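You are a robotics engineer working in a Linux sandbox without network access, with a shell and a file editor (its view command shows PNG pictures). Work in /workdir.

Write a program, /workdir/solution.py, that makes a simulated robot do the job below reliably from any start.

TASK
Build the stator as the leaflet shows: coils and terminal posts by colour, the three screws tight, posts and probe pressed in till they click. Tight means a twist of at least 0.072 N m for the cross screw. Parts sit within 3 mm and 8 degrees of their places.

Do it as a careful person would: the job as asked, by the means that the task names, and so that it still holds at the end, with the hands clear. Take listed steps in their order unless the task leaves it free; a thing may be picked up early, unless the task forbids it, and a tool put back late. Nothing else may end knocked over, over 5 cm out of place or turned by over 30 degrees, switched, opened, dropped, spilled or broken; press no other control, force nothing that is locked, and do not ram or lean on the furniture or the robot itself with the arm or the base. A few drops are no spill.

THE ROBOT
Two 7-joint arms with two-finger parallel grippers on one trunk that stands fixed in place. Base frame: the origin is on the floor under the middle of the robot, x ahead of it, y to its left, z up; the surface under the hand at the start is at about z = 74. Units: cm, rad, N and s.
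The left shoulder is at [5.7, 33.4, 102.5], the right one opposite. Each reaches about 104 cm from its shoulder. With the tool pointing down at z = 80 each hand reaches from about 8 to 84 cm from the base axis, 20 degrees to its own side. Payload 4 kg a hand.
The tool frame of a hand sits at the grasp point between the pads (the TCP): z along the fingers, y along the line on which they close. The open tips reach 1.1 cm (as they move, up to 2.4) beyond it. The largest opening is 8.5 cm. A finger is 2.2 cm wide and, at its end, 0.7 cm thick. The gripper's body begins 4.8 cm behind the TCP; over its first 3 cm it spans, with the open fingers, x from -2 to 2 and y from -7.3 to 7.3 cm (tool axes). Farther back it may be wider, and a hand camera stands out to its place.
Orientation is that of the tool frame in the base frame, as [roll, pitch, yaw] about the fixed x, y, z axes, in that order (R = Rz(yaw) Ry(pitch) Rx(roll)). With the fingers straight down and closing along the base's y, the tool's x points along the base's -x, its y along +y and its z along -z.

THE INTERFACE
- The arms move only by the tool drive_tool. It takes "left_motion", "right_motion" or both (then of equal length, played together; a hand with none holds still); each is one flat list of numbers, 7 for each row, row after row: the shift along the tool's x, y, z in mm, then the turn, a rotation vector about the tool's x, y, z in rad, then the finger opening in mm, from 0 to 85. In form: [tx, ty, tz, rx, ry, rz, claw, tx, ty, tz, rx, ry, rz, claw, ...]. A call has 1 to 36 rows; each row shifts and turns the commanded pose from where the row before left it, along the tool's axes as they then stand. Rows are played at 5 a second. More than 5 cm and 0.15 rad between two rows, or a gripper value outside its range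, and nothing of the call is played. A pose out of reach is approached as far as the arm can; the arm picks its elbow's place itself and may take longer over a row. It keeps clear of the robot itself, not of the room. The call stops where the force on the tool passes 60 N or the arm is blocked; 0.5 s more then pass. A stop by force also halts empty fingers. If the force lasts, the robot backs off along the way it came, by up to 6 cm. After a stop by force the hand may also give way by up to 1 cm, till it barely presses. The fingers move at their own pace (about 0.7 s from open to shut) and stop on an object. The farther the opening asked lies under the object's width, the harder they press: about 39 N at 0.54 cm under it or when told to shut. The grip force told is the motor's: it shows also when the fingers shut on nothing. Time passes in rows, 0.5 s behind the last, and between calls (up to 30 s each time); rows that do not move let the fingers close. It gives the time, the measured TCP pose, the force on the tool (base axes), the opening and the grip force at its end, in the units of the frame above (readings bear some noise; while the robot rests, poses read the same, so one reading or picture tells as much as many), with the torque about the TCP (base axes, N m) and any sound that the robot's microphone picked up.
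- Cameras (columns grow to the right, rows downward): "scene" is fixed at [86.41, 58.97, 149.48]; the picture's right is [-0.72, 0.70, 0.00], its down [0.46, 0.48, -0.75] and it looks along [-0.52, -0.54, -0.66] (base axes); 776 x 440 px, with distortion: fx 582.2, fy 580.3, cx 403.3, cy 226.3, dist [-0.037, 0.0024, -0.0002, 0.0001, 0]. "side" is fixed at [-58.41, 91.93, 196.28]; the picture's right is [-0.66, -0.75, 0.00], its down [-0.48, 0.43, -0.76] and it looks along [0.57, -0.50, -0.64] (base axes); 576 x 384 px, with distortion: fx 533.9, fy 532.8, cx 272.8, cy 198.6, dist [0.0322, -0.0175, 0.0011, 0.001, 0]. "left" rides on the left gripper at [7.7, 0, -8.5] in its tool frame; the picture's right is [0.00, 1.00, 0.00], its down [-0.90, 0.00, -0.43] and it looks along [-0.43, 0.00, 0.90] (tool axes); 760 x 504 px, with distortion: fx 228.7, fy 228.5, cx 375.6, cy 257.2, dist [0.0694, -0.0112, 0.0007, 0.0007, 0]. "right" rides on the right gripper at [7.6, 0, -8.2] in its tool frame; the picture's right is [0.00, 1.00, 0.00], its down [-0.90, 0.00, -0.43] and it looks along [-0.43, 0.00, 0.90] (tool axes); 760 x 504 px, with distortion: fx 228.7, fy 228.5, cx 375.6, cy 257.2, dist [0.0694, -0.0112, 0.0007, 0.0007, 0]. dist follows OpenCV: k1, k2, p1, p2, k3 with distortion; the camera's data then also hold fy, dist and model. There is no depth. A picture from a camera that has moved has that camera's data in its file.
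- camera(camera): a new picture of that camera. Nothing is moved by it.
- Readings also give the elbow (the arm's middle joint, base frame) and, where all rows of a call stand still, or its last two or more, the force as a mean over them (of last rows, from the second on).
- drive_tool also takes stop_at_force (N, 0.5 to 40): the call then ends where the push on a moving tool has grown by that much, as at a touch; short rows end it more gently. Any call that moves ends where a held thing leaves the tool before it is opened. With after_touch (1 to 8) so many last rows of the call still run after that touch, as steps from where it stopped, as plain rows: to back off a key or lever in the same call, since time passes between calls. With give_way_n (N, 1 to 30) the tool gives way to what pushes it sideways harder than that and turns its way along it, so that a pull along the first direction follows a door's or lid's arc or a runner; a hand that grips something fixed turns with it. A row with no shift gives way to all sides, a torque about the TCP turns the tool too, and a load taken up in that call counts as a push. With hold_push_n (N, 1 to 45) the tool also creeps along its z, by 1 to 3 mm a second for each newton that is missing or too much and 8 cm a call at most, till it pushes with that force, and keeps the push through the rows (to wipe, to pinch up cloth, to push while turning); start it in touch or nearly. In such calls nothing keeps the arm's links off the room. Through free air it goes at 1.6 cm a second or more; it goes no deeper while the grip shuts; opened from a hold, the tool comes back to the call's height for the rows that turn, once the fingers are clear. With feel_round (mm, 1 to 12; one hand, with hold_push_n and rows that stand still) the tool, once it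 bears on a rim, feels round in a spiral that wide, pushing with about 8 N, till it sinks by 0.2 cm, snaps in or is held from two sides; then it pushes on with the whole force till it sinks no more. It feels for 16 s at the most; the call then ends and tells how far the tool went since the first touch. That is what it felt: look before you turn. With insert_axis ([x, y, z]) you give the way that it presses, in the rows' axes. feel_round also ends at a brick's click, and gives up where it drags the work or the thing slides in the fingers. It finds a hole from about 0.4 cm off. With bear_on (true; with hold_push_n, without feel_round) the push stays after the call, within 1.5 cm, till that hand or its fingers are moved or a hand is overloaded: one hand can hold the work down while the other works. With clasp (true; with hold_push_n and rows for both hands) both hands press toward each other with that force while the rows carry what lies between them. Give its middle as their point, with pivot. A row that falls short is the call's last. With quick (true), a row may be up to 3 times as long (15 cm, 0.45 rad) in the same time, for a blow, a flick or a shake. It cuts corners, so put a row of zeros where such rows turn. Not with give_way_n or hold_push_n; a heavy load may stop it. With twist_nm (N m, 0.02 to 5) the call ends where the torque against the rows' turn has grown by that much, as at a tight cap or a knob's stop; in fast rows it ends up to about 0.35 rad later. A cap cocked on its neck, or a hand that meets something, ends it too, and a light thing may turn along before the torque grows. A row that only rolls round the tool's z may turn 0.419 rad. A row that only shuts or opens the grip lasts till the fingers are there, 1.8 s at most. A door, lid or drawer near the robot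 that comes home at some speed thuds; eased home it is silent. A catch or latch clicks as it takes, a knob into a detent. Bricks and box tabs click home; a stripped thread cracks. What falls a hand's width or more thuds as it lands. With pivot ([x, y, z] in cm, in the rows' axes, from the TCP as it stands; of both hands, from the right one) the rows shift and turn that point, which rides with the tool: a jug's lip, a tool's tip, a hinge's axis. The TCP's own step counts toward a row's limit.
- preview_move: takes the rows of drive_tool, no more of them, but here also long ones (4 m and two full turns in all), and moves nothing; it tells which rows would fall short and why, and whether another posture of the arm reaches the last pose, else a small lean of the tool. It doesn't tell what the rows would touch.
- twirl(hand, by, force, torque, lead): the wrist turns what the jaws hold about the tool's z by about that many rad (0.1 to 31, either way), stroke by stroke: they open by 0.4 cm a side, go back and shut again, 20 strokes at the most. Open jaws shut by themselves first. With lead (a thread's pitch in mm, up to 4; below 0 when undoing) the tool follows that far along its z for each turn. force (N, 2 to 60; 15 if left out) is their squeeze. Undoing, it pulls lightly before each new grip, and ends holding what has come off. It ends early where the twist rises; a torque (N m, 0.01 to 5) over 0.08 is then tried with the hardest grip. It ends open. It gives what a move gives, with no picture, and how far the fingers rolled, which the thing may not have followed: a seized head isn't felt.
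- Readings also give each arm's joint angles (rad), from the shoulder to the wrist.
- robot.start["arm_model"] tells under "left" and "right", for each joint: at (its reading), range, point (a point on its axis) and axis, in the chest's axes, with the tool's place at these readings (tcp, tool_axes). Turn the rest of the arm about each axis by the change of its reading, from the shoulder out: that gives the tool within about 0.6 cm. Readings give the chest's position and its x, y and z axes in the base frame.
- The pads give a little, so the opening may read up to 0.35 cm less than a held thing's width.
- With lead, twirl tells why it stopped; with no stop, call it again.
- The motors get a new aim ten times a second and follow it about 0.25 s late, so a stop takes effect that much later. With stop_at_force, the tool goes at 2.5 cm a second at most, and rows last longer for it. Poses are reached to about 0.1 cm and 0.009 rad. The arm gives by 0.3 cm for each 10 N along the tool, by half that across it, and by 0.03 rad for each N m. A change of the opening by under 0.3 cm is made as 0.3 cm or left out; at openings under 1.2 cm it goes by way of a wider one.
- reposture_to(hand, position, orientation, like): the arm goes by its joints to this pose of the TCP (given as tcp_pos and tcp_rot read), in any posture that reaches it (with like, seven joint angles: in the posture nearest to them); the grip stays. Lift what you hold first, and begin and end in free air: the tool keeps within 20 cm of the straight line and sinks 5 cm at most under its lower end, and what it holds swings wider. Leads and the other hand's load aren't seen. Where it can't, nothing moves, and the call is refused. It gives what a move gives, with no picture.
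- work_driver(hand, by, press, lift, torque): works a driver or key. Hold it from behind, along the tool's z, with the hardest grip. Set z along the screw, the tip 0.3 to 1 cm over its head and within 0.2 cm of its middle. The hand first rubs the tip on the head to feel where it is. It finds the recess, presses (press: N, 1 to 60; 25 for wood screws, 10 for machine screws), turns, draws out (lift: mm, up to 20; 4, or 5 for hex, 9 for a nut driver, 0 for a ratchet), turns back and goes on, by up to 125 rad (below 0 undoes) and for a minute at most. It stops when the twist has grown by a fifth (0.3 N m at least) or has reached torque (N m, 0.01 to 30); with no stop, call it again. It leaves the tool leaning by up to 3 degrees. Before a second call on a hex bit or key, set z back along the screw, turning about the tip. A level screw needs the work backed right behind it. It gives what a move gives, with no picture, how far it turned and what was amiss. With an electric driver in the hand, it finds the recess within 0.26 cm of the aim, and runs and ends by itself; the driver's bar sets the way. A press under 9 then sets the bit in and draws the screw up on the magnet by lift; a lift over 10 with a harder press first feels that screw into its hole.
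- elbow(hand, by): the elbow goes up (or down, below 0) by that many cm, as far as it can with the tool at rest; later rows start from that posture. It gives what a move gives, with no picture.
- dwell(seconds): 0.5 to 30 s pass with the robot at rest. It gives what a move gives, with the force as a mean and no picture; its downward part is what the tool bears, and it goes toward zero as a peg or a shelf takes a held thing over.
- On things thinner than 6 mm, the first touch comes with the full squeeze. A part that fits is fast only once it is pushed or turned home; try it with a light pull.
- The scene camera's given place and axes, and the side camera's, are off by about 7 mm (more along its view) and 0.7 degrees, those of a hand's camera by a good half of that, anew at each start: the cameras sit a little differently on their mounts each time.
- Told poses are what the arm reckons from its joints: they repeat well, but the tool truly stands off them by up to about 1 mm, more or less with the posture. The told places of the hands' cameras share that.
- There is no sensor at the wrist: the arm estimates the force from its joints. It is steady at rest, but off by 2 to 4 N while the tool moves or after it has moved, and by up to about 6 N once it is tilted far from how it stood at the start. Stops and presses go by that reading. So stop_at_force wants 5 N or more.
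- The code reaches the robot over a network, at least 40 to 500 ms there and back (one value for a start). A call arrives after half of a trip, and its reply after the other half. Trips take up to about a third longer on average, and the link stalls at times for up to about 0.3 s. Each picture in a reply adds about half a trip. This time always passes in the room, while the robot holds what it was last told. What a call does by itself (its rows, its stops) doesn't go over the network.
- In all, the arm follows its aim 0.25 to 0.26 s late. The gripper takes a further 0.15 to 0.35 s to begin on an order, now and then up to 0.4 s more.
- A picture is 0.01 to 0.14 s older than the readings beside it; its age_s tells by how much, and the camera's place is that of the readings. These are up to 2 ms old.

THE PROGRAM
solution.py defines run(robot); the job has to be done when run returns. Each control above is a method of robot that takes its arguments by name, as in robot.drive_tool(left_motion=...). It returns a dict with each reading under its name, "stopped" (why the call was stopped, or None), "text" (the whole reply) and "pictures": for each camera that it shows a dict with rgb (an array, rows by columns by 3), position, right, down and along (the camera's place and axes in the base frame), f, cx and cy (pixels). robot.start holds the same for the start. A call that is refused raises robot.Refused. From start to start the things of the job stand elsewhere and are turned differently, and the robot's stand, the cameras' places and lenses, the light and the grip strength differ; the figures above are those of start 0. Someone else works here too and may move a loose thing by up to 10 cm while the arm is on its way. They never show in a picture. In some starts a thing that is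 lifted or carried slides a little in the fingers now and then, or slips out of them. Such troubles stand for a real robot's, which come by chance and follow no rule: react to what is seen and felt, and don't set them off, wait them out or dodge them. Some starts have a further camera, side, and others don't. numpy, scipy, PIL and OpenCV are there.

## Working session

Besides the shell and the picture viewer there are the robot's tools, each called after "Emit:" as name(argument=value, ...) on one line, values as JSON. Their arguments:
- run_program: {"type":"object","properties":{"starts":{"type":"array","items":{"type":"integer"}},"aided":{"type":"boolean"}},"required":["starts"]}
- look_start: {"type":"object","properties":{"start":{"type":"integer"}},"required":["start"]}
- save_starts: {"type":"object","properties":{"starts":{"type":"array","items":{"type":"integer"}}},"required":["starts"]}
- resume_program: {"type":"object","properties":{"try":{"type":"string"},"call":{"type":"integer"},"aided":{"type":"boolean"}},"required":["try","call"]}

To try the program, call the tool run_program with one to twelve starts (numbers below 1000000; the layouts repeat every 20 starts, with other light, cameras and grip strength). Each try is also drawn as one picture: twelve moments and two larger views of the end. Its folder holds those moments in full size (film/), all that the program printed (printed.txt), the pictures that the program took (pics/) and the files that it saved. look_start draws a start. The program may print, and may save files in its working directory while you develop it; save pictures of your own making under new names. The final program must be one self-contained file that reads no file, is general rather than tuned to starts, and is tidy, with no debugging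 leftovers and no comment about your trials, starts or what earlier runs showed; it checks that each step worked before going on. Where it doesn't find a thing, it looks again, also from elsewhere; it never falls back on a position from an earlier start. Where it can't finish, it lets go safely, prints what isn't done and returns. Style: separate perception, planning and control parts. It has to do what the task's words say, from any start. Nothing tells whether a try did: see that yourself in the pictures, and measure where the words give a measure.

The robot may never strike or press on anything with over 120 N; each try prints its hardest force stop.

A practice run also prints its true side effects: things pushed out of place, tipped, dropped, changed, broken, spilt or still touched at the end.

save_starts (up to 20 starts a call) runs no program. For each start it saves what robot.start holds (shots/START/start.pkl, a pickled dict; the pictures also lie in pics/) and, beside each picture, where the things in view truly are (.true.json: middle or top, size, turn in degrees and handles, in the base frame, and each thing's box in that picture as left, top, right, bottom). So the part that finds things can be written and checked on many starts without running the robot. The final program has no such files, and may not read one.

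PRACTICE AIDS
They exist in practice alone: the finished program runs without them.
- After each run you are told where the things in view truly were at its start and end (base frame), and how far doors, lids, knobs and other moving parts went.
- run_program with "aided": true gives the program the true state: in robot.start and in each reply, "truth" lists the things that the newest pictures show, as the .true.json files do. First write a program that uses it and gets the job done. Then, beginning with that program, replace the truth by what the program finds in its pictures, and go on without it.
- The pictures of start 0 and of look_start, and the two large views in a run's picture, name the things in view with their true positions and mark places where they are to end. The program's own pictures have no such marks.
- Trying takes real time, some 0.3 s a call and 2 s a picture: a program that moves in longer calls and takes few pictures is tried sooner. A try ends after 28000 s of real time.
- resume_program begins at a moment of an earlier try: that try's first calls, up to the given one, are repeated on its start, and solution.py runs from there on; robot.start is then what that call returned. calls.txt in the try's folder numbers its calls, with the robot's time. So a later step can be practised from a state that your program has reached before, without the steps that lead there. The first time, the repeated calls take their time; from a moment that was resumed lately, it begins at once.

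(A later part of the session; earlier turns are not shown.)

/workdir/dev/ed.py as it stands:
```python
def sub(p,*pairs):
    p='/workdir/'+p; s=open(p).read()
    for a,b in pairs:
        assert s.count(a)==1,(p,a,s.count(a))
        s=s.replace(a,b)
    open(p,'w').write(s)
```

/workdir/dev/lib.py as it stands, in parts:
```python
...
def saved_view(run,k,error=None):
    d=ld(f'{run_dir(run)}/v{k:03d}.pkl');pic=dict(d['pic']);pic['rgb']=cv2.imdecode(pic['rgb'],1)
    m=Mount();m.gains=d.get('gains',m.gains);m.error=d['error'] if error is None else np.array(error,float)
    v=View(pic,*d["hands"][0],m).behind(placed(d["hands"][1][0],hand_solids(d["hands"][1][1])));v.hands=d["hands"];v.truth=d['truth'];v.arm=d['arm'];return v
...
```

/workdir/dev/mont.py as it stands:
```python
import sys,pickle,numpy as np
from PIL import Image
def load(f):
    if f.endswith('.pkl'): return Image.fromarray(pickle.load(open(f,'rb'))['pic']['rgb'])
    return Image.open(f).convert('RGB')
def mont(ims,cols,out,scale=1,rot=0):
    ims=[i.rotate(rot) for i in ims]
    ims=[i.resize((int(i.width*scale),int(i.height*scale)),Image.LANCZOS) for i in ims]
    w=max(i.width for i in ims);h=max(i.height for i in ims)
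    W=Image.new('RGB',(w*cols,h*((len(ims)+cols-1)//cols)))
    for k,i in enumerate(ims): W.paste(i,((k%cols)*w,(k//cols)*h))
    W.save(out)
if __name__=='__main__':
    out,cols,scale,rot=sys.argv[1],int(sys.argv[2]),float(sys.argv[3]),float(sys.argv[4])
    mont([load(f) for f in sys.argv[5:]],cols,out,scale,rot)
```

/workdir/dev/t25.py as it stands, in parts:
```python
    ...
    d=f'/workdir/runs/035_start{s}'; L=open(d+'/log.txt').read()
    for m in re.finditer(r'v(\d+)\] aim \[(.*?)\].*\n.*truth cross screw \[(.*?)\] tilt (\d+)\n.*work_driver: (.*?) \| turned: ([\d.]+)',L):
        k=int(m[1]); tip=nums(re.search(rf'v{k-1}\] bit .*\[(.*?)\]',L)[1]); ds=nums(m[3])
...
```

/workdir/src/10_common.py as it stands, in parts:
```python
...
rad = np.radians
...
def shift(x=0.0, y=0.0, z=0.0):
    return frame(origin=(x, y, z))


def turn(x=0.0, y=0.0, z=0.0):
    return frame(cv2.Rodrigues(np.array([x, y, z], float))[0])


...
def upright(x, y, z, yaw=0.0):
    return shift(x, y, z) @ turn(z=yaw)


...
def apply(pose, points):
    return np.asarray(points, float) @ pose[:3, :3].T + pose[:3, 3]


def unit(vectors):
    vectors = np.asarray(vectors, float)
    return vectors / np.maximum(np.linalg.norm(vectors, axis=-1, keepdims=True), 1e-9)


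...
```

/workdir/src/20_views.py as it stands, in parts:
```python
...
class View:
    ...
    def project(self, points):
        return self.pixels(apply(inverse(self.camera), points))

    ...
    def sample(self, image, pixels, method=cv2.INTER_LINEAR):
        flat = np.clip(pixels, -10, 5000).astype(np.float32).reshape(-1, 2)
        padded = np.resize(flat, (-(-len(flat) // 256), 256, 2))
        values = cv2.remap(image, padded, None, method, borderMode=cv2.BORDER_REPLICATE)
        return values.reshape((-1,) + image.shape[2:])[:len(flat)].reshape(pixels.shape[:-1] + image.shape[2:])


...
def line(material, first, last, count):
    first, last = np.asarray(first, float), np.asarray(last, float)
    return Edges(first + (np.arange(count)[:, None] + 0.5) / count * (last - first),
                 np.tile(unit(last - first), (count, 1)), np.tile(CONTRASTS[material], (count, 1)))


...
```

View /workdir/tmp/a.png

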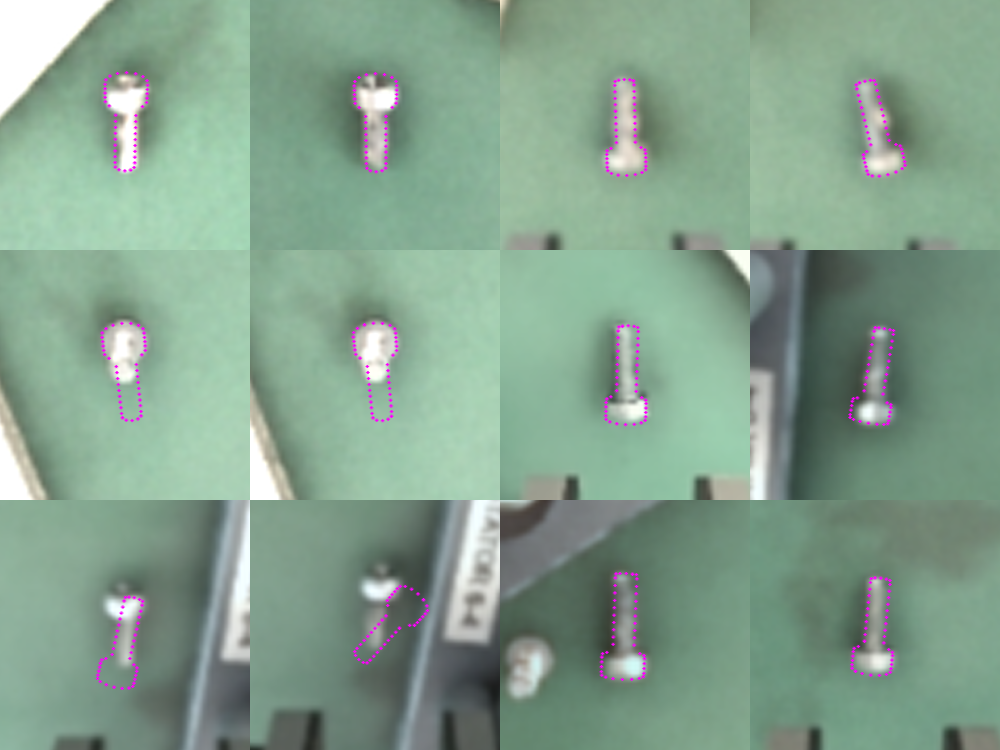

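```bash
cd /workdir; ls runs/035_start7 | grep -v "^v\|^cp"; sed -n '284,288p' runs/035_start7/calls.txt | cut -c1-400; f(){ grep -v "CHECKPOINT" runs/035_start$1/log.txt | grep -v "force on the tool changed" | sed 's/work_driver://' | sed -n "/$2/,/$3/p" | cut -c1-150; echo; }; f 16 "v25\]" "v35\]" | grep -v "housing"; f 14 "pick ring" "pick screw" | grep -v "housing\|truth"
```

```text
calls.txt
film
film.png
log.txt
pics
printed.txt
solution.py
284 484.7 s drive_tool
285 487.2 s drive_tool
286 488.6 s drive_tool
287 490.1 s drive_tool
288 491.3 s drive_tool
[114 t=305 v25] pick yellow coil right [46.16  9.05 77.15] 0.94 [0.17 0.01 2.77 1.26]
[118 t=314 v25] gripped True 0.05 2.75 [0.3 0.5 3.2]
[122 t=326 v26] in hand yellow coil 0.93 [ 0.14 -0.01  0.46] [-0.08  0.17 -0.17]
[122 t=326 v26]    truth yellow stator coil [-0.    0.03 -0.03] tilt 1
[124 t=331 v26] entered [ 0.08 -0.07  1.75] [-0.4  1.2  1.6]
[126 t=335 v26] lowered [-0.02 -0.02  0.09] [-0.8  0.2  2.2]
[129 t=339 v27] seated 0.97 [-0.02 -0.03  0.2 ] [-1.12  0.11 -0.46]
[129 t=339 v27]    truth yellow stator coil [-0.01  0.1  -0.04] tilt 0
[132 t=344 v28] pick blue coil right [43.29 27.42 77.15] 0.98 [0.34 0.01 2.77 0.  ]
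[135 t=352 v28] gripped True -0.01 2.81 [-0.8 -0.4  4.5]
[139 t=360 v29] in hand blue coil 0.9 [0.02 0.   0.52] [ 0.09 -0.1   0.  ]
[139 t=360 v29]    truth blue stator coil [-0.02  0.07  0.01] tilt 1
[142 t=366 v29] entered [0.02 0.   1.76] [-0.5  0.9  1.9]
[144 t=369 v29] lowered [-0.01  0.03 -0.02] [-2.4  1.1  5.5]
[147 t=373 v30] seated 0.9 [0.   0.05 0.35] [ 0.31  0.4  -0.28]
[147 t=373 v30]    truth blue stator coil [-0.   -0.   -0.01] tilt 0
[151 t=384 v31] pick blue coil left [58.73 35.97 77.16] 0.67 [0.23 0.01 2.77 1.26]
[154 t=391 v31] gripped True 0.03 2.75 [-0.6 -0.3  3. ]
[158 t=398 v32] in hand blue coil 0.93 [0.04 0.01 0.47] [-0.27 -0.11  0.05]
[158 t=398 v32]    truth blue stator coil [ 0.06  0.07 -0.1 ] tilt 0
[161 t=404 v32] entered [ 0.07 -0.01  1.78] [-0.1 -0.8 -0.7]
[163 t=407 v32] lowered [0.01 0.01 1.03] [ 0.2 -2.1 -1.7]
[166 t=410 v33] seated 0.9 [-0.06 -0.26  0.67] [ 0.47 -0.55 -1.16]
[166 t=410 v33]    truth blue stator coil [ 0.11 -0.04 -0.06] tilt 0
[173 t=423 v33] gripped True 0.03 2.81 [-1.4 -0.1 -0.7]
[175 t=425 v34] in hand blue coil 0.94 [-0.25  0.    0.6 ] [-1.26 -0.13  0.25]
[175 t=425 v34]    truth blue stator coil [ 0.12  0.04 -0.13] tilt 0
[179 t=432 v34] entered [0.01 0.01 2.43] [ 0.7 -0.3 -0.2]
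[181 t=434 v35] in hand blue coil 0.96 [-0.01  0.   -0.01] [ 0.53  0.02 -0.04]

[154 t=306 v33] pick ring left [ 30.48 -27.3   74.11] 0.87 [0.53 0.01 1.88 0.  ]
[158 t=313 v33] gripped True -0.0 1.88 [-1.  -0.9  1.8]
[161 t=323 v34] in hand ring 0.87 [-0.04  0.01 -0.04] [ 0.12 -0.4   0.47]
[163 t=328 v34] lowered [0.02 0.   0.93] [-1.   0.1  0.7]
[165 t=330 v35] in hand ring 0.88 [-0.    0.   -0.01] [ 0.02 -0.03  0.03]
[169 t=337 v35] lowered [ 0.04 -0.    0.88] [-0.6 -0.5  0.7]
[171 t=338 v36] in hand ring 0.88 [-0.    0.   -0.01] [ 0.   -0.08  0.01]
[175 t=345 v36] lowered [-0.02 -0.04  0.9 ] [0.7 0.5 0.2]
[177 t=346 v37] in hand ring 0.88 [-0.  0. -0.] [ 0.06 -0.04  0.01]
[179 t=353 v37] lowered [ 0.01  0.03 -0.08] [1.  0.3 3.2]
[182 t=356 v38] seated 0.85 [ 0.03  0.09 -0.1 ] [-0.16 -0.27 -0.18]
[185 t=362 v39] pick screw left [50.96 -6.53 74.44] 0.92 [0.31 0.02 0.42 1.14]
```

```bash
cd /workdir/dev
cat > t27.py <<'E'
from lib import *
ims=[]
for s,k in ((14,49),(18,61),(2,46)):
    v=saved_view(f'/workdir/runs/035_start{s}',k); t=[t for t in v.truth if 'driver' in t['name']][0]; print(t)
    c,h=np.array(t['centre']),np.array(t['handles'][0]); y=np.arctan2(*(h-c)[1::-1])
    P=upright(*c[:2],74+1.17,y)@turn(y=np.pi/2-rad(3.3))@shift(z=-10.2)
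    # rectified picture in the plane of the axis
    g=np.stack(np.meshgrid(np.arange(-1,22,.02),np.arange(-2.5,2.5,.02)),-1)
    side=unit(np.cross(P[:3,2],apply(P,[0,0,15])-v.eye))
    pts=P[:3,3]+g[...,:1]*P[:3,2]+g[...,1:]*side
    im=np.clip(v.sample(v.image,v.project(pts),cv2.INTER_CUBIC),0,255).astype(np.uint8).copy()
    for x in range(0,22): cv2.line(im,(50*(x+1),0),(50*(x+1),12 if x%5 else 249),(255,0,255))
    for r in (-1.5,-1,1,1.5): im[int(125+50*r),::4]=(0,255,255)
    ims.append(im)
Image.fromarray(np.concatenate(ims)).save('/workdir/tmp/a.png')
E
python t27.py
```

```text
{'name': 'cross screwdriver', 'centre': [48.1, 11.1, 75.5], 'size': [20.4, 3.4, 3.1], 'yaw': -179.0, 'tilt': 0, 'foot_top_z': [74.0, 77.1], 'handles': [[53.8, 11.2, 75.5]]}
{'name': 'cross screwdriver', 'centre': [46.1, 13.2, 75.5], 'size': [20.4, 3.4, 3.1], 'yaw': 3.0, 'tilt': 0, 'foot_top_z': [74.0, 77.1], 'handles': [[40.5, 12.8, 75.5]]}
{'name': 'cross screwdriver', 'centre': [41.0, -30.3, 75.5], 'size': [20.4, 3.4, 3.1], 'yaw': 19.0, 'tilt': 0, 'foot_top_z': [74.0, 77.1], 'handles': [[35.7, -32.1, 75.5]]}
```

View /workdir/tmp/a.png

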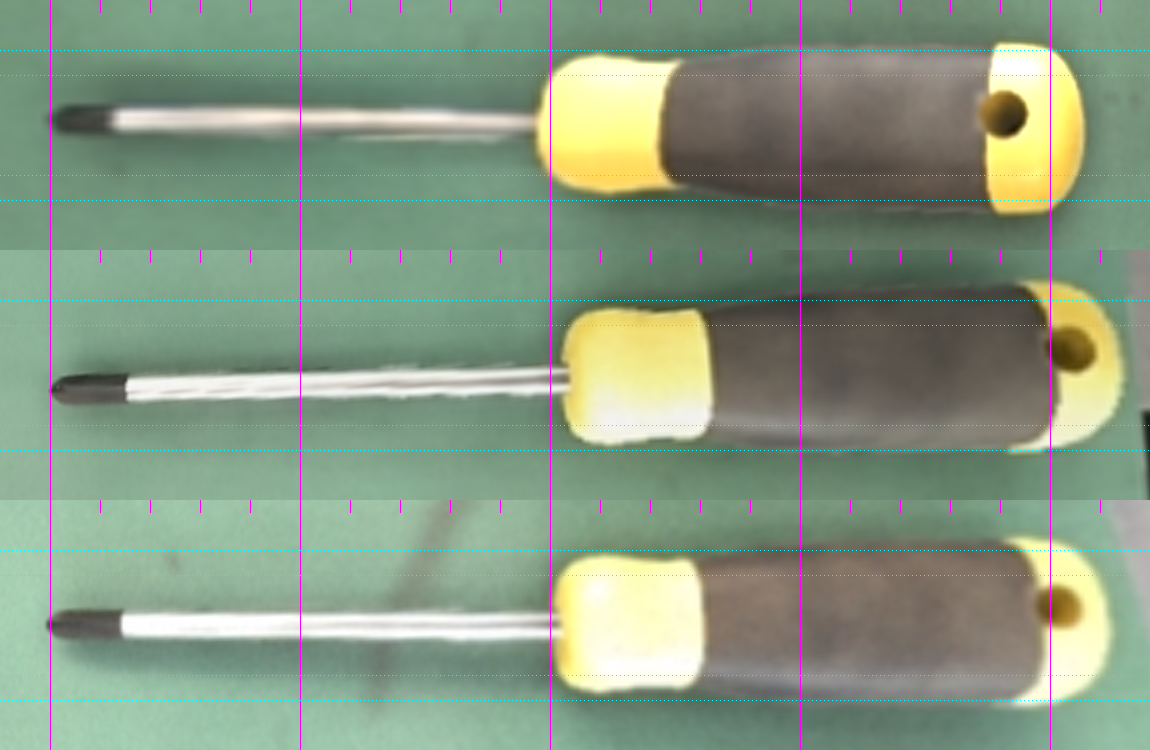

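```bash
cd /workdir && wc -l src/*.py && cat src/10_common.py src/20_views.py
```

```text
   254 src/10_common.py
   351 src/20_views.py
   233 src/22_shapes.py
   397 src/24_scene.py
   249 src/30_planning.py
   224 src/32_tasks.py
   213 src/40_control.py
   124 src/42_lookout.py
   197 src/44_handler.py
   309 src/50_job.py
  2551 total
"""Builds the stator of the leaflet: six coils, the ring, three screws, three posts and the probe.

Units are cm, rad, N and s. Poses are 4 x 4 matrices, in the base frame unless said otherwise.
The file has five parts: geometry, perception, planning, control and the job.
"""
import contextlib
import copy
import heapq
import itertools
import re
import warnings
from collections import Counter
from dataclasses import dataclass, replace
from functools import partial

import cv2
import numpy as np
from scipy.spatial.transform import Rotation

# ======================================================================================
# Geometry: poses, and the shapes of the hand and the parts
# ======================================================================================

UP = np.array([0.0, 0.0, 1.0])
DOWN = np.diag([-1.0, 1.0, -1.0])
rad = np.radians


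def frame(axes=np.eye(3), origin=(0, 0, 0)):
    pose = np.eye(4)
    pose[:3, :3] = axes
    pose[:3, 3] = origin
    return pose


def shift(x=0.0, y=0.0, z=0.0):
    return frame(origin=(x, y, z))


def turn(x=0.0, y=0.0, z=0.0):
    return frame(cv2.Rodrigues(np.array([x, y, z], float))[0])


def step(six):
    """The pose of a shift and a rotation vector."""
    return shift(*six[:3]) @ turn(*six[3:])


def upright(x, y, z, yaw=0.0):
    return shift(x, y, z) @ turn(z=yaw)


def raised(pose, height):
    return shift(z=height) @ pose


def about(pivot, motion):
    """A motion carried out around a point."""
    return shift(*pivot) @ motion @ shift(*-np.asarray(pivot))


def leaned(pose, pivot, toward, angle):
    """The pose tipped about a pivot, so that what is above the pivot comes nearer to a point."""
    return about(pivot, turn(*(angle * unit(np.cross(UP, toward - pivot))))) @ pose


def along(axis, origin, hint=UP):
    """A frame with its z along the axis and its x as near to the hint as can be."""
    z = unit(axis)
    if abs(z @ unit(hint)) > 0.999:
        hint = np.roll(hint, 1)
    y = unit(np.cross(z, hint))
    return frame(np.c_[np.cross(y, z), y, z], origin)


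def inverse(pose):
    return frame(pose[:3, :3].T, -pose[:3, :3].T @ pose[:3, 3])


def apply(pose, points):
    return np.asarray(points, float) @ pose[:3, :3].T + pose[:3, 3]


def unit(vectors):
    vectors = np.asarray(vectors, float)
    return vectors / np.maximum(np.linalg.norm(vectors, axis=-1, keepdims=True), 1e-9)


def polar(radius, angle, z=0.0):
    return np.stack(np.broadcast_arrays(radius * np.cos(angle), radius * np.sin(angle), z), -1)


def wrap(angle):
    return (angle + np.pi) % (2 * np.pi) - np.pi


def yaw_of(pose):
    return np.arctan2(pose[1, 0], pose[0, 0])


def distance(a, b):
    """Level distance between points."""
    return np.linalg.norm(np.asarray(a, float)[..., :2] - np.asarray(b, float)[..., :2], axis=-1)


def angle_between(a, b):
    return np.arccos(np.clip(unit(a) @ unit(b), -1, 1))


def rotation_between(a, b):
    """The rotation vector from pose a to pose b, in the axes of a."""
    return Rotation.from_matrix(a[:3, :3].T @ b[:3, :3]).as_rotvec()


def apart(a, b):
    """Distance and angle between two poses."""
    return np.linalg.norm(a[:3, 3] - b[:3, 3]), np.linalg.norm(rotation_between(a, b))


def between(a, b, count):
    """Evenly spaced poses after a, up to b."""
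    rotation = rotation_between(a, b)
    return [shift(*(t * (b[:3, 3] - a[:3, 3]))) @ a @ turn(*(t * rotation))
            for t in np.arange(1, count + 1) / count]


def solid(outline, low, high):
    """The planes (normal, offset) of an upright prism over a convex anticlockwise outline."""
    outline = np.asarray(outline, float)[:, :2]
    sides = np.roll(outline, -1, 0) - outline
    normals = unit(np.c_[sides[:, 1], -sides[:, 0], np.zeros(len(sides))])
    return np.c_[np.r_[normals, [-UP, UP]], np.r_[(normals[:, :2] * outline).sum(1), -low, high]]


def box(low, high):
    return solid([high[:2], (low[0], high[1]), low[:2], (high[0], low[1])], low[2], high[2])


def drum(centre, radius, low, high):
    return solid(centre + polar(1.02 * radius, np.arange(12) * np.pi / 6), low, high)


def placed(pose, solids):
    turned = [planes[:, :3] @ pose[:3, :3].T for planes in solids]
    return [np.c_[normals, planes[:, 3] + normals @ pose[:3, 3]] for normals, planes in zip(turned, solids)]


def room_from(solids, points):
    """About how far each point lies outside the nearest solid."""
    room = np.full(np.shape(points)[:-1], np.inf)
    for planes in solids:
        room = np.minimum(room, (points @ planes[:, :3].T - planes[:, 3]).max(-1))
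    return room


def crosses(solids, eye, points, slack=0.0):
    """Which lines from the eye to the points pass through a solid."""
    ways = np.asarray(points, float) - eye
    crossed = np.zeros(ways.shape[:-1], bool)
    for planes in solids:
        rates = ways @ planes[:, :3].T
        times = (planes[:, 3] + slack - planes[:, :3] @ eye) / np.where(np.abs(rates) < 1e-9, 1e-9, rates)
        entering = rates <= -1e-9
        crossed |= np.where(entering, times, 0).max(-1) < np.where(entering, 1, times).min(-1).clip(max=1)
    return crossed


PAD_HALF_WIDTH, PAD_THICKNESS, PAD_LENGTH, WIDEST = 1.1, 0.72, 3.75, 8.5


def fingertip(gap):
    """How far the tips reach beyond the TCP at an opening."""
    return 2.42 + 0.869 * (np.sqrt(5.715 ** 2 - (gap / 2 - 0.364) ** 2) - 5.703)


# The housing's frame lies on the bench under the stator's axis, with the probe's pillar on x.
# Seated coils share that axis; the seated ring shares the frame, lifted onto the pillars.
PLATE_HALF, PLATE_TOP, RIM_TOP, PILLAR_TOP = 7.3, 1.2, 3.86, 6.5
POCKETS = {"red": rad([0, 180]), "yellow": rad([60, 240]), "blue": rad([120, 300])}
EARS, EAR_CIRCLE = rad([35, 145, 270]), 6.1
SOCKETS = {"blue": rad(90), "red": rad(210), "yellow": rad(330)}
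SOCKET_CIRCLE, SOCKET_TOP = 4.4, 1.87
PROBE_HOLE = np.array([6.3, 0.0, 5.45])
RING_INNER, RING_OUTER, RING_TOP = 3.51, 5.21, 0.8
COIL_INNER, COIL_OUTER, COIL_TOP, PIN_CIRCLE, PIN_TOP = 2.04, 4.63, 5.17, 4.3, 6.2
COIL_MIDDLE = np.array([3.3, 0.0, 3.0])
COIL_WIDTH, COIL_GRIP, COIL_SEAT = 2.77, 3.4, 1.3
RACK_LENGTH, RACK_WIDTH, RACK_TOP, RACK_FLOOR = 24.7, 3.4, 1.3, 0.4
RACK_HOLES = np.array([(3.6 * k, 0, RACK_TOP) for k in range(-3, 4)])
LEAFLET_WIDTH, LEAFLET_FOOT, LEAFLET_TOP = 42.0, np.array([-9.6, 0, 0]), np.array([5.4, 0, 26.5])
BENCH, BENCH_COLOUR = 74.0, (0.81, 1.0, 0.86)


@dataclass(frozen=True)
class Peg:
    """A turned part. Its frame has the origin at the tip and z towards the head.

    A section is (from, to, radius, material). Waist is where a hand grips it crosswise, and neck is
    how far the fingertips reach down when a hand takes it by the head. It lies tilted by lean.
    """
    name: str
    sections: tuple
    waist: float
    neck: float
    lean: float = 0.0

    @property
    def length(self):
        return self.sections[-1][1]

    @property
    def radius(self):
        return max(section[2] for section in self.sections)

    @property
    def shoulder(self):
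        return self.sections[0][1]

    @property
    def middle(self):
        return np.array([0.0, 0.0, self.length / 2])

    def width(self, first, last):
        """The greatest diameter between two heights."""
        return 2 * max(radius for low, high, radius, _ in self.sections if low < last and high > first)


SCREW = Peg("screw", ((0, 1.6, 0.21, "steel"), (1.6, 2.0, 0.43, "steel")), -0.08, 1.5, rad(9))
PROBE = Peg("probe", ((0, 2.4, 0.28, "steel"), (2.4, 3.0, 0.7, "steel"), (3.0, 5.4, 0.62, "green")), 1.05, 4.4)
POSTS = {colour: Peg(colour + " post", ((0, 0.9, 0.25, "brass"), (0.9, 2.5, 0.7, colour),
                                        (2.5, 2.75, 0.45, "brass"), (2.75, 3.4, 0.25, "brass")), -0.33, 1.35)
         for colour in SOCKETS}
DRIVER = Peg("screwdriver", ((0, 1.7, 0.27, "dark"), (1.7, 10.2, 0.27, "steel"), (10.2, 12.7, 1.28, "yellow"),
                             (12.7, 18.85, 1.58, "dark"), (18.85, 20.4, 1.64, "yellow")), 13.0, 15.3)


class Setback(Exception):
    """A step didn't work; it may be tried again."""


class Refusal(Setback):
    """The robot wouldn't make a move."""


class Missing(Setback):
    """A thing isn't anywhere to be seen."""


class Lost(Setback):
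    """A thing has got away, from where it was last."""

    def __init__(self, thing):
        super().__init__(f"the {thing.kind.name} has got away")
        self.thing = thing


# ======================================================================================
# Perception: pictures, coarse search by colour, fine fit to edges
# ======================================================================================

CONTRASTS = {"red": (1, -0.7, -0.3), "yellow": (0.6, 0.4, -1), "brass": (0.6, 0.4, -1),
             "blue": (-0.7, -0.3, 1), "green": (-0.7, 1, -0.3), "copper": (1, -0.2, -0.6),
             "pale": (0.35, 0.35, 0.35), "dark": (-0.35, -0.35, -0.35), "grey": (0.6, -1.3, 0.6),
             "steel": (0, 0, 0)}


def ramp(values, zero, one):
    return np.clip((values - zero) / (one - zero), 0, 1)


def hand_solids(gap):
    """The parts of a hand that hide things from a camera, in the tool frame."""
    tip, half = fingertip(gap), gap / 2
    finger = [((-1.1, half + 0.03, tip - PAD_LENGTH), (1.1, half + 0.67, tip - 0.35)),
              ((-0.7, half + 0.03, tip - 1), (0.7, half + 0.67, tip - 0.03)),
              ((-1.5, half + 0.1, tip - 6), (1.5, half + 2.3, tip - 3.3)),
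              ((-2.0, half + 0.1, -9), (2.0, 7.4, tip - 4.9))]
    mirrored = [((a[0], -b[1], a[2]), (b[0], -a[1], b[2])) for a, b in finger]
    return [box(*corners) for corners in finger + mirrored + [((-3.8, -4.3, -16), (2.6, 4.3, -4.7))]]


class Mount:
    """Where a hand's camera sits on the tool as told, by how much that is off, and its white balance."""

    def __init__(self):
        self.readings, self.error, self.gains = [], np.zeros(6), np.ones(3, np.float32)

    def tool_for(self, camera, tool):
        """The tool's pose by way of the camera's, which is told more finely."""
        self.readings.append(inverse(tool) @ camera)
        mean = np.mean(self.readings, 0)
        return camera @ inverse(frame(Rotation.from_matrix(mean[:3, :3]).as_matrix(), mean[:3, 3]))


class View:
    """A picture from a hand's camera, with the means to relate it to the room."""

    def __init__(self, picture, tool, gap, mount):
        axes = np.c_[picture["right"], picture["down"], picture["along"]]
        self.told = frame(Rotation.from_matrix(axes).as_matrix(), picture["position"])
        self.tool, self.gap, self.mount = mount.tool_for(self.told, tool), gap, mount
        self.screens = placed(self.tool, hand_solids(gap))
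        self.rgb = np.asarray(picture["rgb"])
        self.size = np.array(self.rgb.shape[1::-1])
        self.focal = np.array([picture["f"], picture.get("fy", picture["f"])])
        self.centre = np.array([picture["cx"], picture["cy"]])
        self.distortion = np.array(picture.get("dist", np.zeros(5)), float)
        self.maps, self.mask = {}, None

    @property
    def image(self):
        if "image" not in self.maps:
            self.maps["image"] = brightened(self.rgb * self.mount.gains)
        return self.maps["image"]

    @property
    def camera(self):
        return self.told @ step(self.mount.error)

    @property
    def eye(self):
        return self.camera[:3, 3]

    def pixels(self, local):
        """Where points given in the camera's frame show; far off if they don't."""
        depth = np.maximum(local[..., 2], 1e-3)
        x, y = local[..., 0] / depth, local[..., 1] / depth
        k1, k2, p1, p2, k3 = self.distortion
        squared = np.minimum(x * x + y * y, 4.0)
        scale = 1 + squared * (k1 + squared * (k2 + squared * k3))
        bent = np.stack([x * scale + 2 * p1 * x * y + p2 * (squared + 2 * x * x),
                         y * scale + 2 * p2 * x * y + p1 * (squared + 2 * y * y)], -1)
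        return bent * self.focal + self.centre

    def project(self, points):
        return self.pixels(apply(inverse(self.camera), points))

    def rays(self, pixels):
        pixels = np.asarray(pixels, float)
        local = np.ones(pixels.shape[:-1] + (3,))
        local[..., :2] = (pixels - self.centre) / self.focal
        for _ in range(6):
            local[..., :2] += 0.85 * (pixels - self.pixels(local)) / self.focal
        return local @ self.camera[:3, :3].T

    def on_plane(self, pixels, height):
        rays = self.rays(pixels)
        return self.eye + rays * ((height - self.eye[2]) / np.minimum(rays[..., 2], -1e-3))[..., None]

    def behind(self, solids):
        """The same view, with more things in the way."""
        view = copy.copy(self)
        view.screens, view.mask = self.screens + list(solids), None
        return view

    def sees(self, points, slack=0.0):
        """Which points lie in the picture with nothing in front of them."""
        pixels = self.project(points)
        return ((pixels > 3) & (pixels < self.size - 4)).all(-1) & ~crosses(self.screens, self.eye, points, slack)

    @property
    def clear(self):
        """Which pixels look past all that is in the way."""
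        if self.mask is None:
            grid = np.stack(np.meshgrid(*(np.arange(1.5, n, 4) for n in self.size)), -1)
            hidden = crosses(self.screens, self.eye, self.eye + 90 * self.rays(grid), 0.08)
            self.mask = cv2.resize(1 - hidden.astype(np.uint8), tuple(self.size), interpolation=cv2.INTER_NEAREST)
        return self.mask

    def material(self, name):
        """How much each pixel looks like a material, from 0 to 255."""
        if name not in self.maps:
            self.maps.update({key: (255 * values).astype(np.uint8)
                              for key, values in material_maps(self.image).items()})
        return self.maps[name]

    def shows(self, name, pixels):
        """How much some pixels look like a material, from 0 to 1; "not ..." is the opposite."""
        if name.startswith("not "):
            return 1 - self.shows(name[4:], pixels)
        return self.sample(self.material(name), pixels) / 255

    def sample(self, image, pixels, method=cv2.INTER_LINEAR):
        flat = np.clip(pixels, -10, 5000).astype(np.float32).reshape(-1, 2)
        padded = np.resize(flat, (-(-len(flat) // 256), 256, 2))
        values = cv2.remap(image, padded, None, method, borderMode=cv2.BORDER_REPLICATE)
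        return values.reshape((-1,) + image.shape[2:])[:len(flat)].reshape(pixels.shape[:-1] + image.shape[2:])


def greenness(image):
    return 1 - (image[..., 0] + image[..., 2]) / (2 * image[..., 1] + 1)


def brightened(rgb):
    """The picture, smoothed, and made brighter if the bench looks dim."""
    image = cv2.GaussianBlur(rgb.astype(np.float32), (0, 0), 0.5)
    pixels = image[::6, ::6].reshape(-1, 3)
    bench = pixels[(np.abs(greenness(pixels) - 0.2) < 0.1) & (pixels.argmax(1) == 1), 1]
    return image * float(np.clip(175 / np.median(bench), 1, 1.5)) if len(bench) > 500 else image


def material_maps(image):
    hue, saturation, value = cv2.split(cv2.cvtColor(image, cv2.COLOR_RGB2HSV))
    green = greenness(image)

    def hued(middle, half):
        return ramp(np.abs((hue - middle + 180) % 360 - 180), half + 8, half) * ramp(value, 35, 65)

    vivid = ramp(saturation, 0.25, 0.42)
    bench = (ramp(np.abs(hue - 135), 60, 45) * ramp(green, 0.06, 0.12) * ramp(green, 0.42, 0.34)
             * ramp(value, 50, 80))
    grey = ramp(saturation, 0.3, 0.18) * ramp(green, 0.12, 0.06)
    glaring = hued(62, 16) * ramp(saturation, 0.15, 0.25) * ramp(value, 215, 240)
    return {"red": hued(358, 10) * vivid, "yellow": np.maximum(hued(52, 9) * vivid, glaring),
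            "blue": hued(214, 14) * vivid,
            "green": hued(130, 16) * ramp(green, 0.32, 0.42), "copper": hued(22, 11) * vivid,
            "brass": np.maximum(hued(48, 18) * ramp(saturation, 0.1, 0.25), 0.4 * grey), "bench": bench, "grey": grey,
            "pale": ramp(value, 160, 205) * grey, "dark": ramp(value, 150, 115) * (1 - bench),
            "steel": ramp(saturation, 0.3, 0.2) * ramp(green, 0.15, 0.08)}


@dataclass
class Pattern:
    """Groups of points on a part with the material that shows there; a search starts at the anchors."""
    anchor: str
    anchors: np.ndarray
    marks: list
    yaws: int = 36

    @property
    def size(self):
        return max(np.abs(points[:, :2]).max() for _, points in self.marks)


def agreement(views, pattern, places, floor):
    """How well a pattern fits at each place (x, y, yaw) on a floor, from 0 to 1."""
    cos, sin = np.cos(places[:, 2:]), np.sin(places[:, 2:])
    logs = []
    for material, points in pattern.marks:
        x, y, z = np.transpose(points)
        spots = np.stack(np.broadcast_arrays(
            places[:, :1] + cos * x - sin * y, places[:, 1:2] + sin * x + cos * y, floor + z), -1)
        seen = matched = 0
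        for view in views:
            pixels = view.project(spots)
            clear = 1.0 * view.sample(view.clear, pixels) * ((pixels > 0) & (pixels < view.size)).all(-1)
            seen, matched = seen + clear, matched + clear * view.shows(material, pixels)
        values = (matched + 0.3 * np.maximum(1 - seen, 0)) / np.maximum(seen, 1)
        logs.append(np.log(0.04 + 0.96 * values.mean(1)))
    return np.exp(np.mean(logs, 0))


def climb(views, pattern, place, floor, stride=0.4):
    """The best place near a given one, with its agreement."""
    moves = np.array(list(itertools.product((0, -1, 1), repeat=3)), float)
    moves[:, 2] /= pattern.size
    while True:
        places = place + stride * moves
        scores = agreement(views, pattern, places, floor)
        best = np.argmax(scores)
        if scores[best] > scores[0] + 1e-3:
            place = places[best]
        elif stride > 0.06:
            stride /= 2
        else:
            return scores[0], place


def search(view, pattern, floor, allowed, most=1):
    """The best places of a pattern in a view, as (agreement, pose), best first."""
    rows, columns = np.nonzero(view.material(pattern.anchor) * view.clear > 127)
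    spots = view.on_plane(np.c_[columns, rows], floor + pattern.anchors[0, 2])
    spots = spots[allowed(spots)]
    if not len(spots):
        return []
    for cell in (0.35, 0.5, 0.7, 1.0, 1.4, 2.0, 2.8):
        _, groups, counts = np.unique(np.floor(spots[:, :2] / cell), axis=0, return_inverse=True,
                                      return_counts=True)
        if len(counts) * len(pattern.anchors) <= 350:
            break
    spots = np.c_[[np.bincount(groups.ravel(), spots[:, k]) / counts for k in (0, 1)]].T
    yaws = np.arange(pattern.yaws) * 2 * np.pi / pattern.yaws
    places = np.concatenate([np.c_[spots - apply(turn(z=yaw), anchor)[:2], np.full(len(spots), yaw)]
                             for yaw in yaws for anchor in pattern.anchors])
    scores = agreement([view], pattern, places, floor)
    climbed = []
    for _ in range(4 + 3 * most):
        best = np.argmax(scores)
        if scores[best] < 0.15:
            break
        climbed.append(climb([view], pattern, places[best], floor))
        scores[(distance(places, places[best]) < pattern.size / 3)
               & (np.abs(wrap(places[:, 2] - places[best, 2])) < 0.6)] = 0
    found = []
    for score, (x, y, yaw) in sorted(climbed, key=lambda pair: -pair[0]):
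        if all(distance((x, y), pose[:3, 3]) > 0.7 * pattern.size for _, pose in found):
            found.append((score, upright(x, y, floor, yaw)))
    return found[:most]


@dataclass
class Edges:
    """Points on edges. Seen along its tangent, each has its material on the left."""
    points: np.ndarray
    tangents: np.ndarray
    contrasts: np.ndarray

    def __getitem__(self, chosen):
        return Edges(self.points[chosen], self.tangents[chosen], self.contrasts[chosen])

    def moved(self, pose):
        return Edges(apply(pose, self.points), self.tangents @ pose[:3, :3].T, self.contrasts)


def joined(edges):
    return Edges(*(np.concatenate([getattr(part, name) for part in edges])
                   for name in ("points", "tangents", "contrasts")))


def arc(material, centre, radius, count, first=0.0, last=2 * np.pi):
    angles = first + (np.arange(count) + 0.5) / count * (last - first)
    return Edges(centre + polar(radius, angles), polar(np.sign(last - first), angles + np.pi / 2),
                 np.tile(CONTRASTS[material], (count, 1)))


def line(material, first, last, count):
    first, last = np.asarray(first, float), np.asarray(last, float)
    return Edges(first + (np.arange(count)[:, None] + 0.5) / count * (last - first),
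                 np.tile(unit(last - first), (count, 1)), np.tile(CONTRASTS[material], (count, 1)))


def find_edges(view, pixels, normals, contrasts, reach):
    """How far along each normal the likeliest edge lies, in pixels, and how sure that is."""
    offsets = np.arange(-reach - 1, reach + 1.01, 0.5)
    profiles = view.sample(view.image, pixels[:, None] + offsets[:, None] * normals[:, None], cv2.INTER_CUBIC)
    drops = profiles[:, :-2] - profiles[:, 2:]
    response = np.where(contrasts.any(1)[:, None], (drops * contrasts[:, None]).sum(2),
                        0.6 * np.linalg.norm(drops, axis=2))
    middle, offsets = response[:, 1:-1], offsets[2:-2]
    peaks = np.maximum(middle, 0) * (middle >= response[:, :-2]) * (middle >= response[:, 2:])
    best = np.argmax(peaks * np.exp(-0.5 * (offsets / reach) ** 2), 1)
    rows = np.arange(len(best))
    before, at, after = (response[rows, best + k] for k in range(3))
    fraction = np.clip(0.5 * (before - after) / np.minimum(before - 2 * at + after, -1e-6), -1, 1)
    return offsets[best] + 0.5 * fraction, ramp(peaks[rows, best], 3, 16)


def refine(sightings, spreads, reaches, first=0.0):
    """Finds the numbers that lay outlines onto the edges in pictures.

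    A sighting is (view, outline, placing, hidden): placing maps the numbers to the outline's pose in the
    camera's frame, and hidden says whether hands can hide it. Spreads tell how far from zero the numbers
    may be, and first where to begin. Gives the numbers, the share of edge points that then fit, and
    how sure each number is.
    """
    spreads = np.asarray(spreads, float)
    free = np.flatnonzero(spreads)
    numbers, share, sureness = np.zeros(len(spreads)) + first, 0.0, spreads.copy()
    for reach in reaches:
        slopes, offsets, weights = [], [], []
        for view, outline, placing, hidden in sightings:
            pose = placing(numbers)
            edges = outline(inverse(pose)[:3, 3])
            if hidden:
                edges = edges[view.sees(apply(view.camera @ pose, edges.points), 0.04)]
            if not len(edges.points):
                continue
            pixels = view.pixels(apply(pose, edges.points))
            tangents = unit(view.pixels(apply(pose, edges.points + 0.01 * edges.tangents)) - pixels)
            normals = tangents[:, ::-1] * [-1, 1]
            nudged = [view.pixels(apply(placing(numbers + 1e-4 * np.eye(len(numbers))[k]), edges.points))
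                      for k in free]
            slopes.append(((np.array(nudged) - pixels) * normals).sum(2).T / 1e-4)
            offset, weight = find_edges(view, pixels, normals, edges.contrasts, reach)
            offsets.append(offset)
            weights.append(weight)
        if sum(map(len, offsets)) < 6:
            return numbers, 0.0, spreads
        slopes, offsets, weights = map(np.concatenate, (slopes, offsets, weights))
        prior, change = np.diag((0.7 / spreads[free]) ** 2), np.zeros(len(free))
        for scale in np.geomspace(reach, 0.15 + 0.15 * reach, 8):
            robust = weights / (1 + ((offsets - slopes @ change) / scale) ** 2)
            system = slopes.T @ (slopes * robust[:, None]) + prior
            change = np.linalg.solve(system, slopes.T @ (robust * offsets) - prior @ numbers[free])
        numbers[free] += change
        share = np.mean(weights * (np.abs(offsets - slopes @ change) < 0.9))
        sureness[free] = 0.7 * np.sqrt(np.diag(np.linalg.inv(system)))
    return numbers, share, sureness


@dataclass
class Fit:
    pose: np.ndarray
    share: float
    sureness: np.ndarray


def fit(views, outline, pose, spreads, reaches=(5, 3, 2, 1.5), pivot=None):
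    """Moves a pose, along and about the pivot's axes, till its outline fits the views."""
    pivot = shift(*pose[:3, 3]) if pivot is None else pivot
    rest = inverse(pivot) @ pose
    sightings = [(view, outline, lambda six, lead=inverse(view.camera) @ pivot: lead @ step(six) @ rest, True)
                 for view in views]
    six, share, sureness = refine(sightings, spreads, reaches)
    return Fit(pivot @ step(six) @ rest, share, sureness)
```

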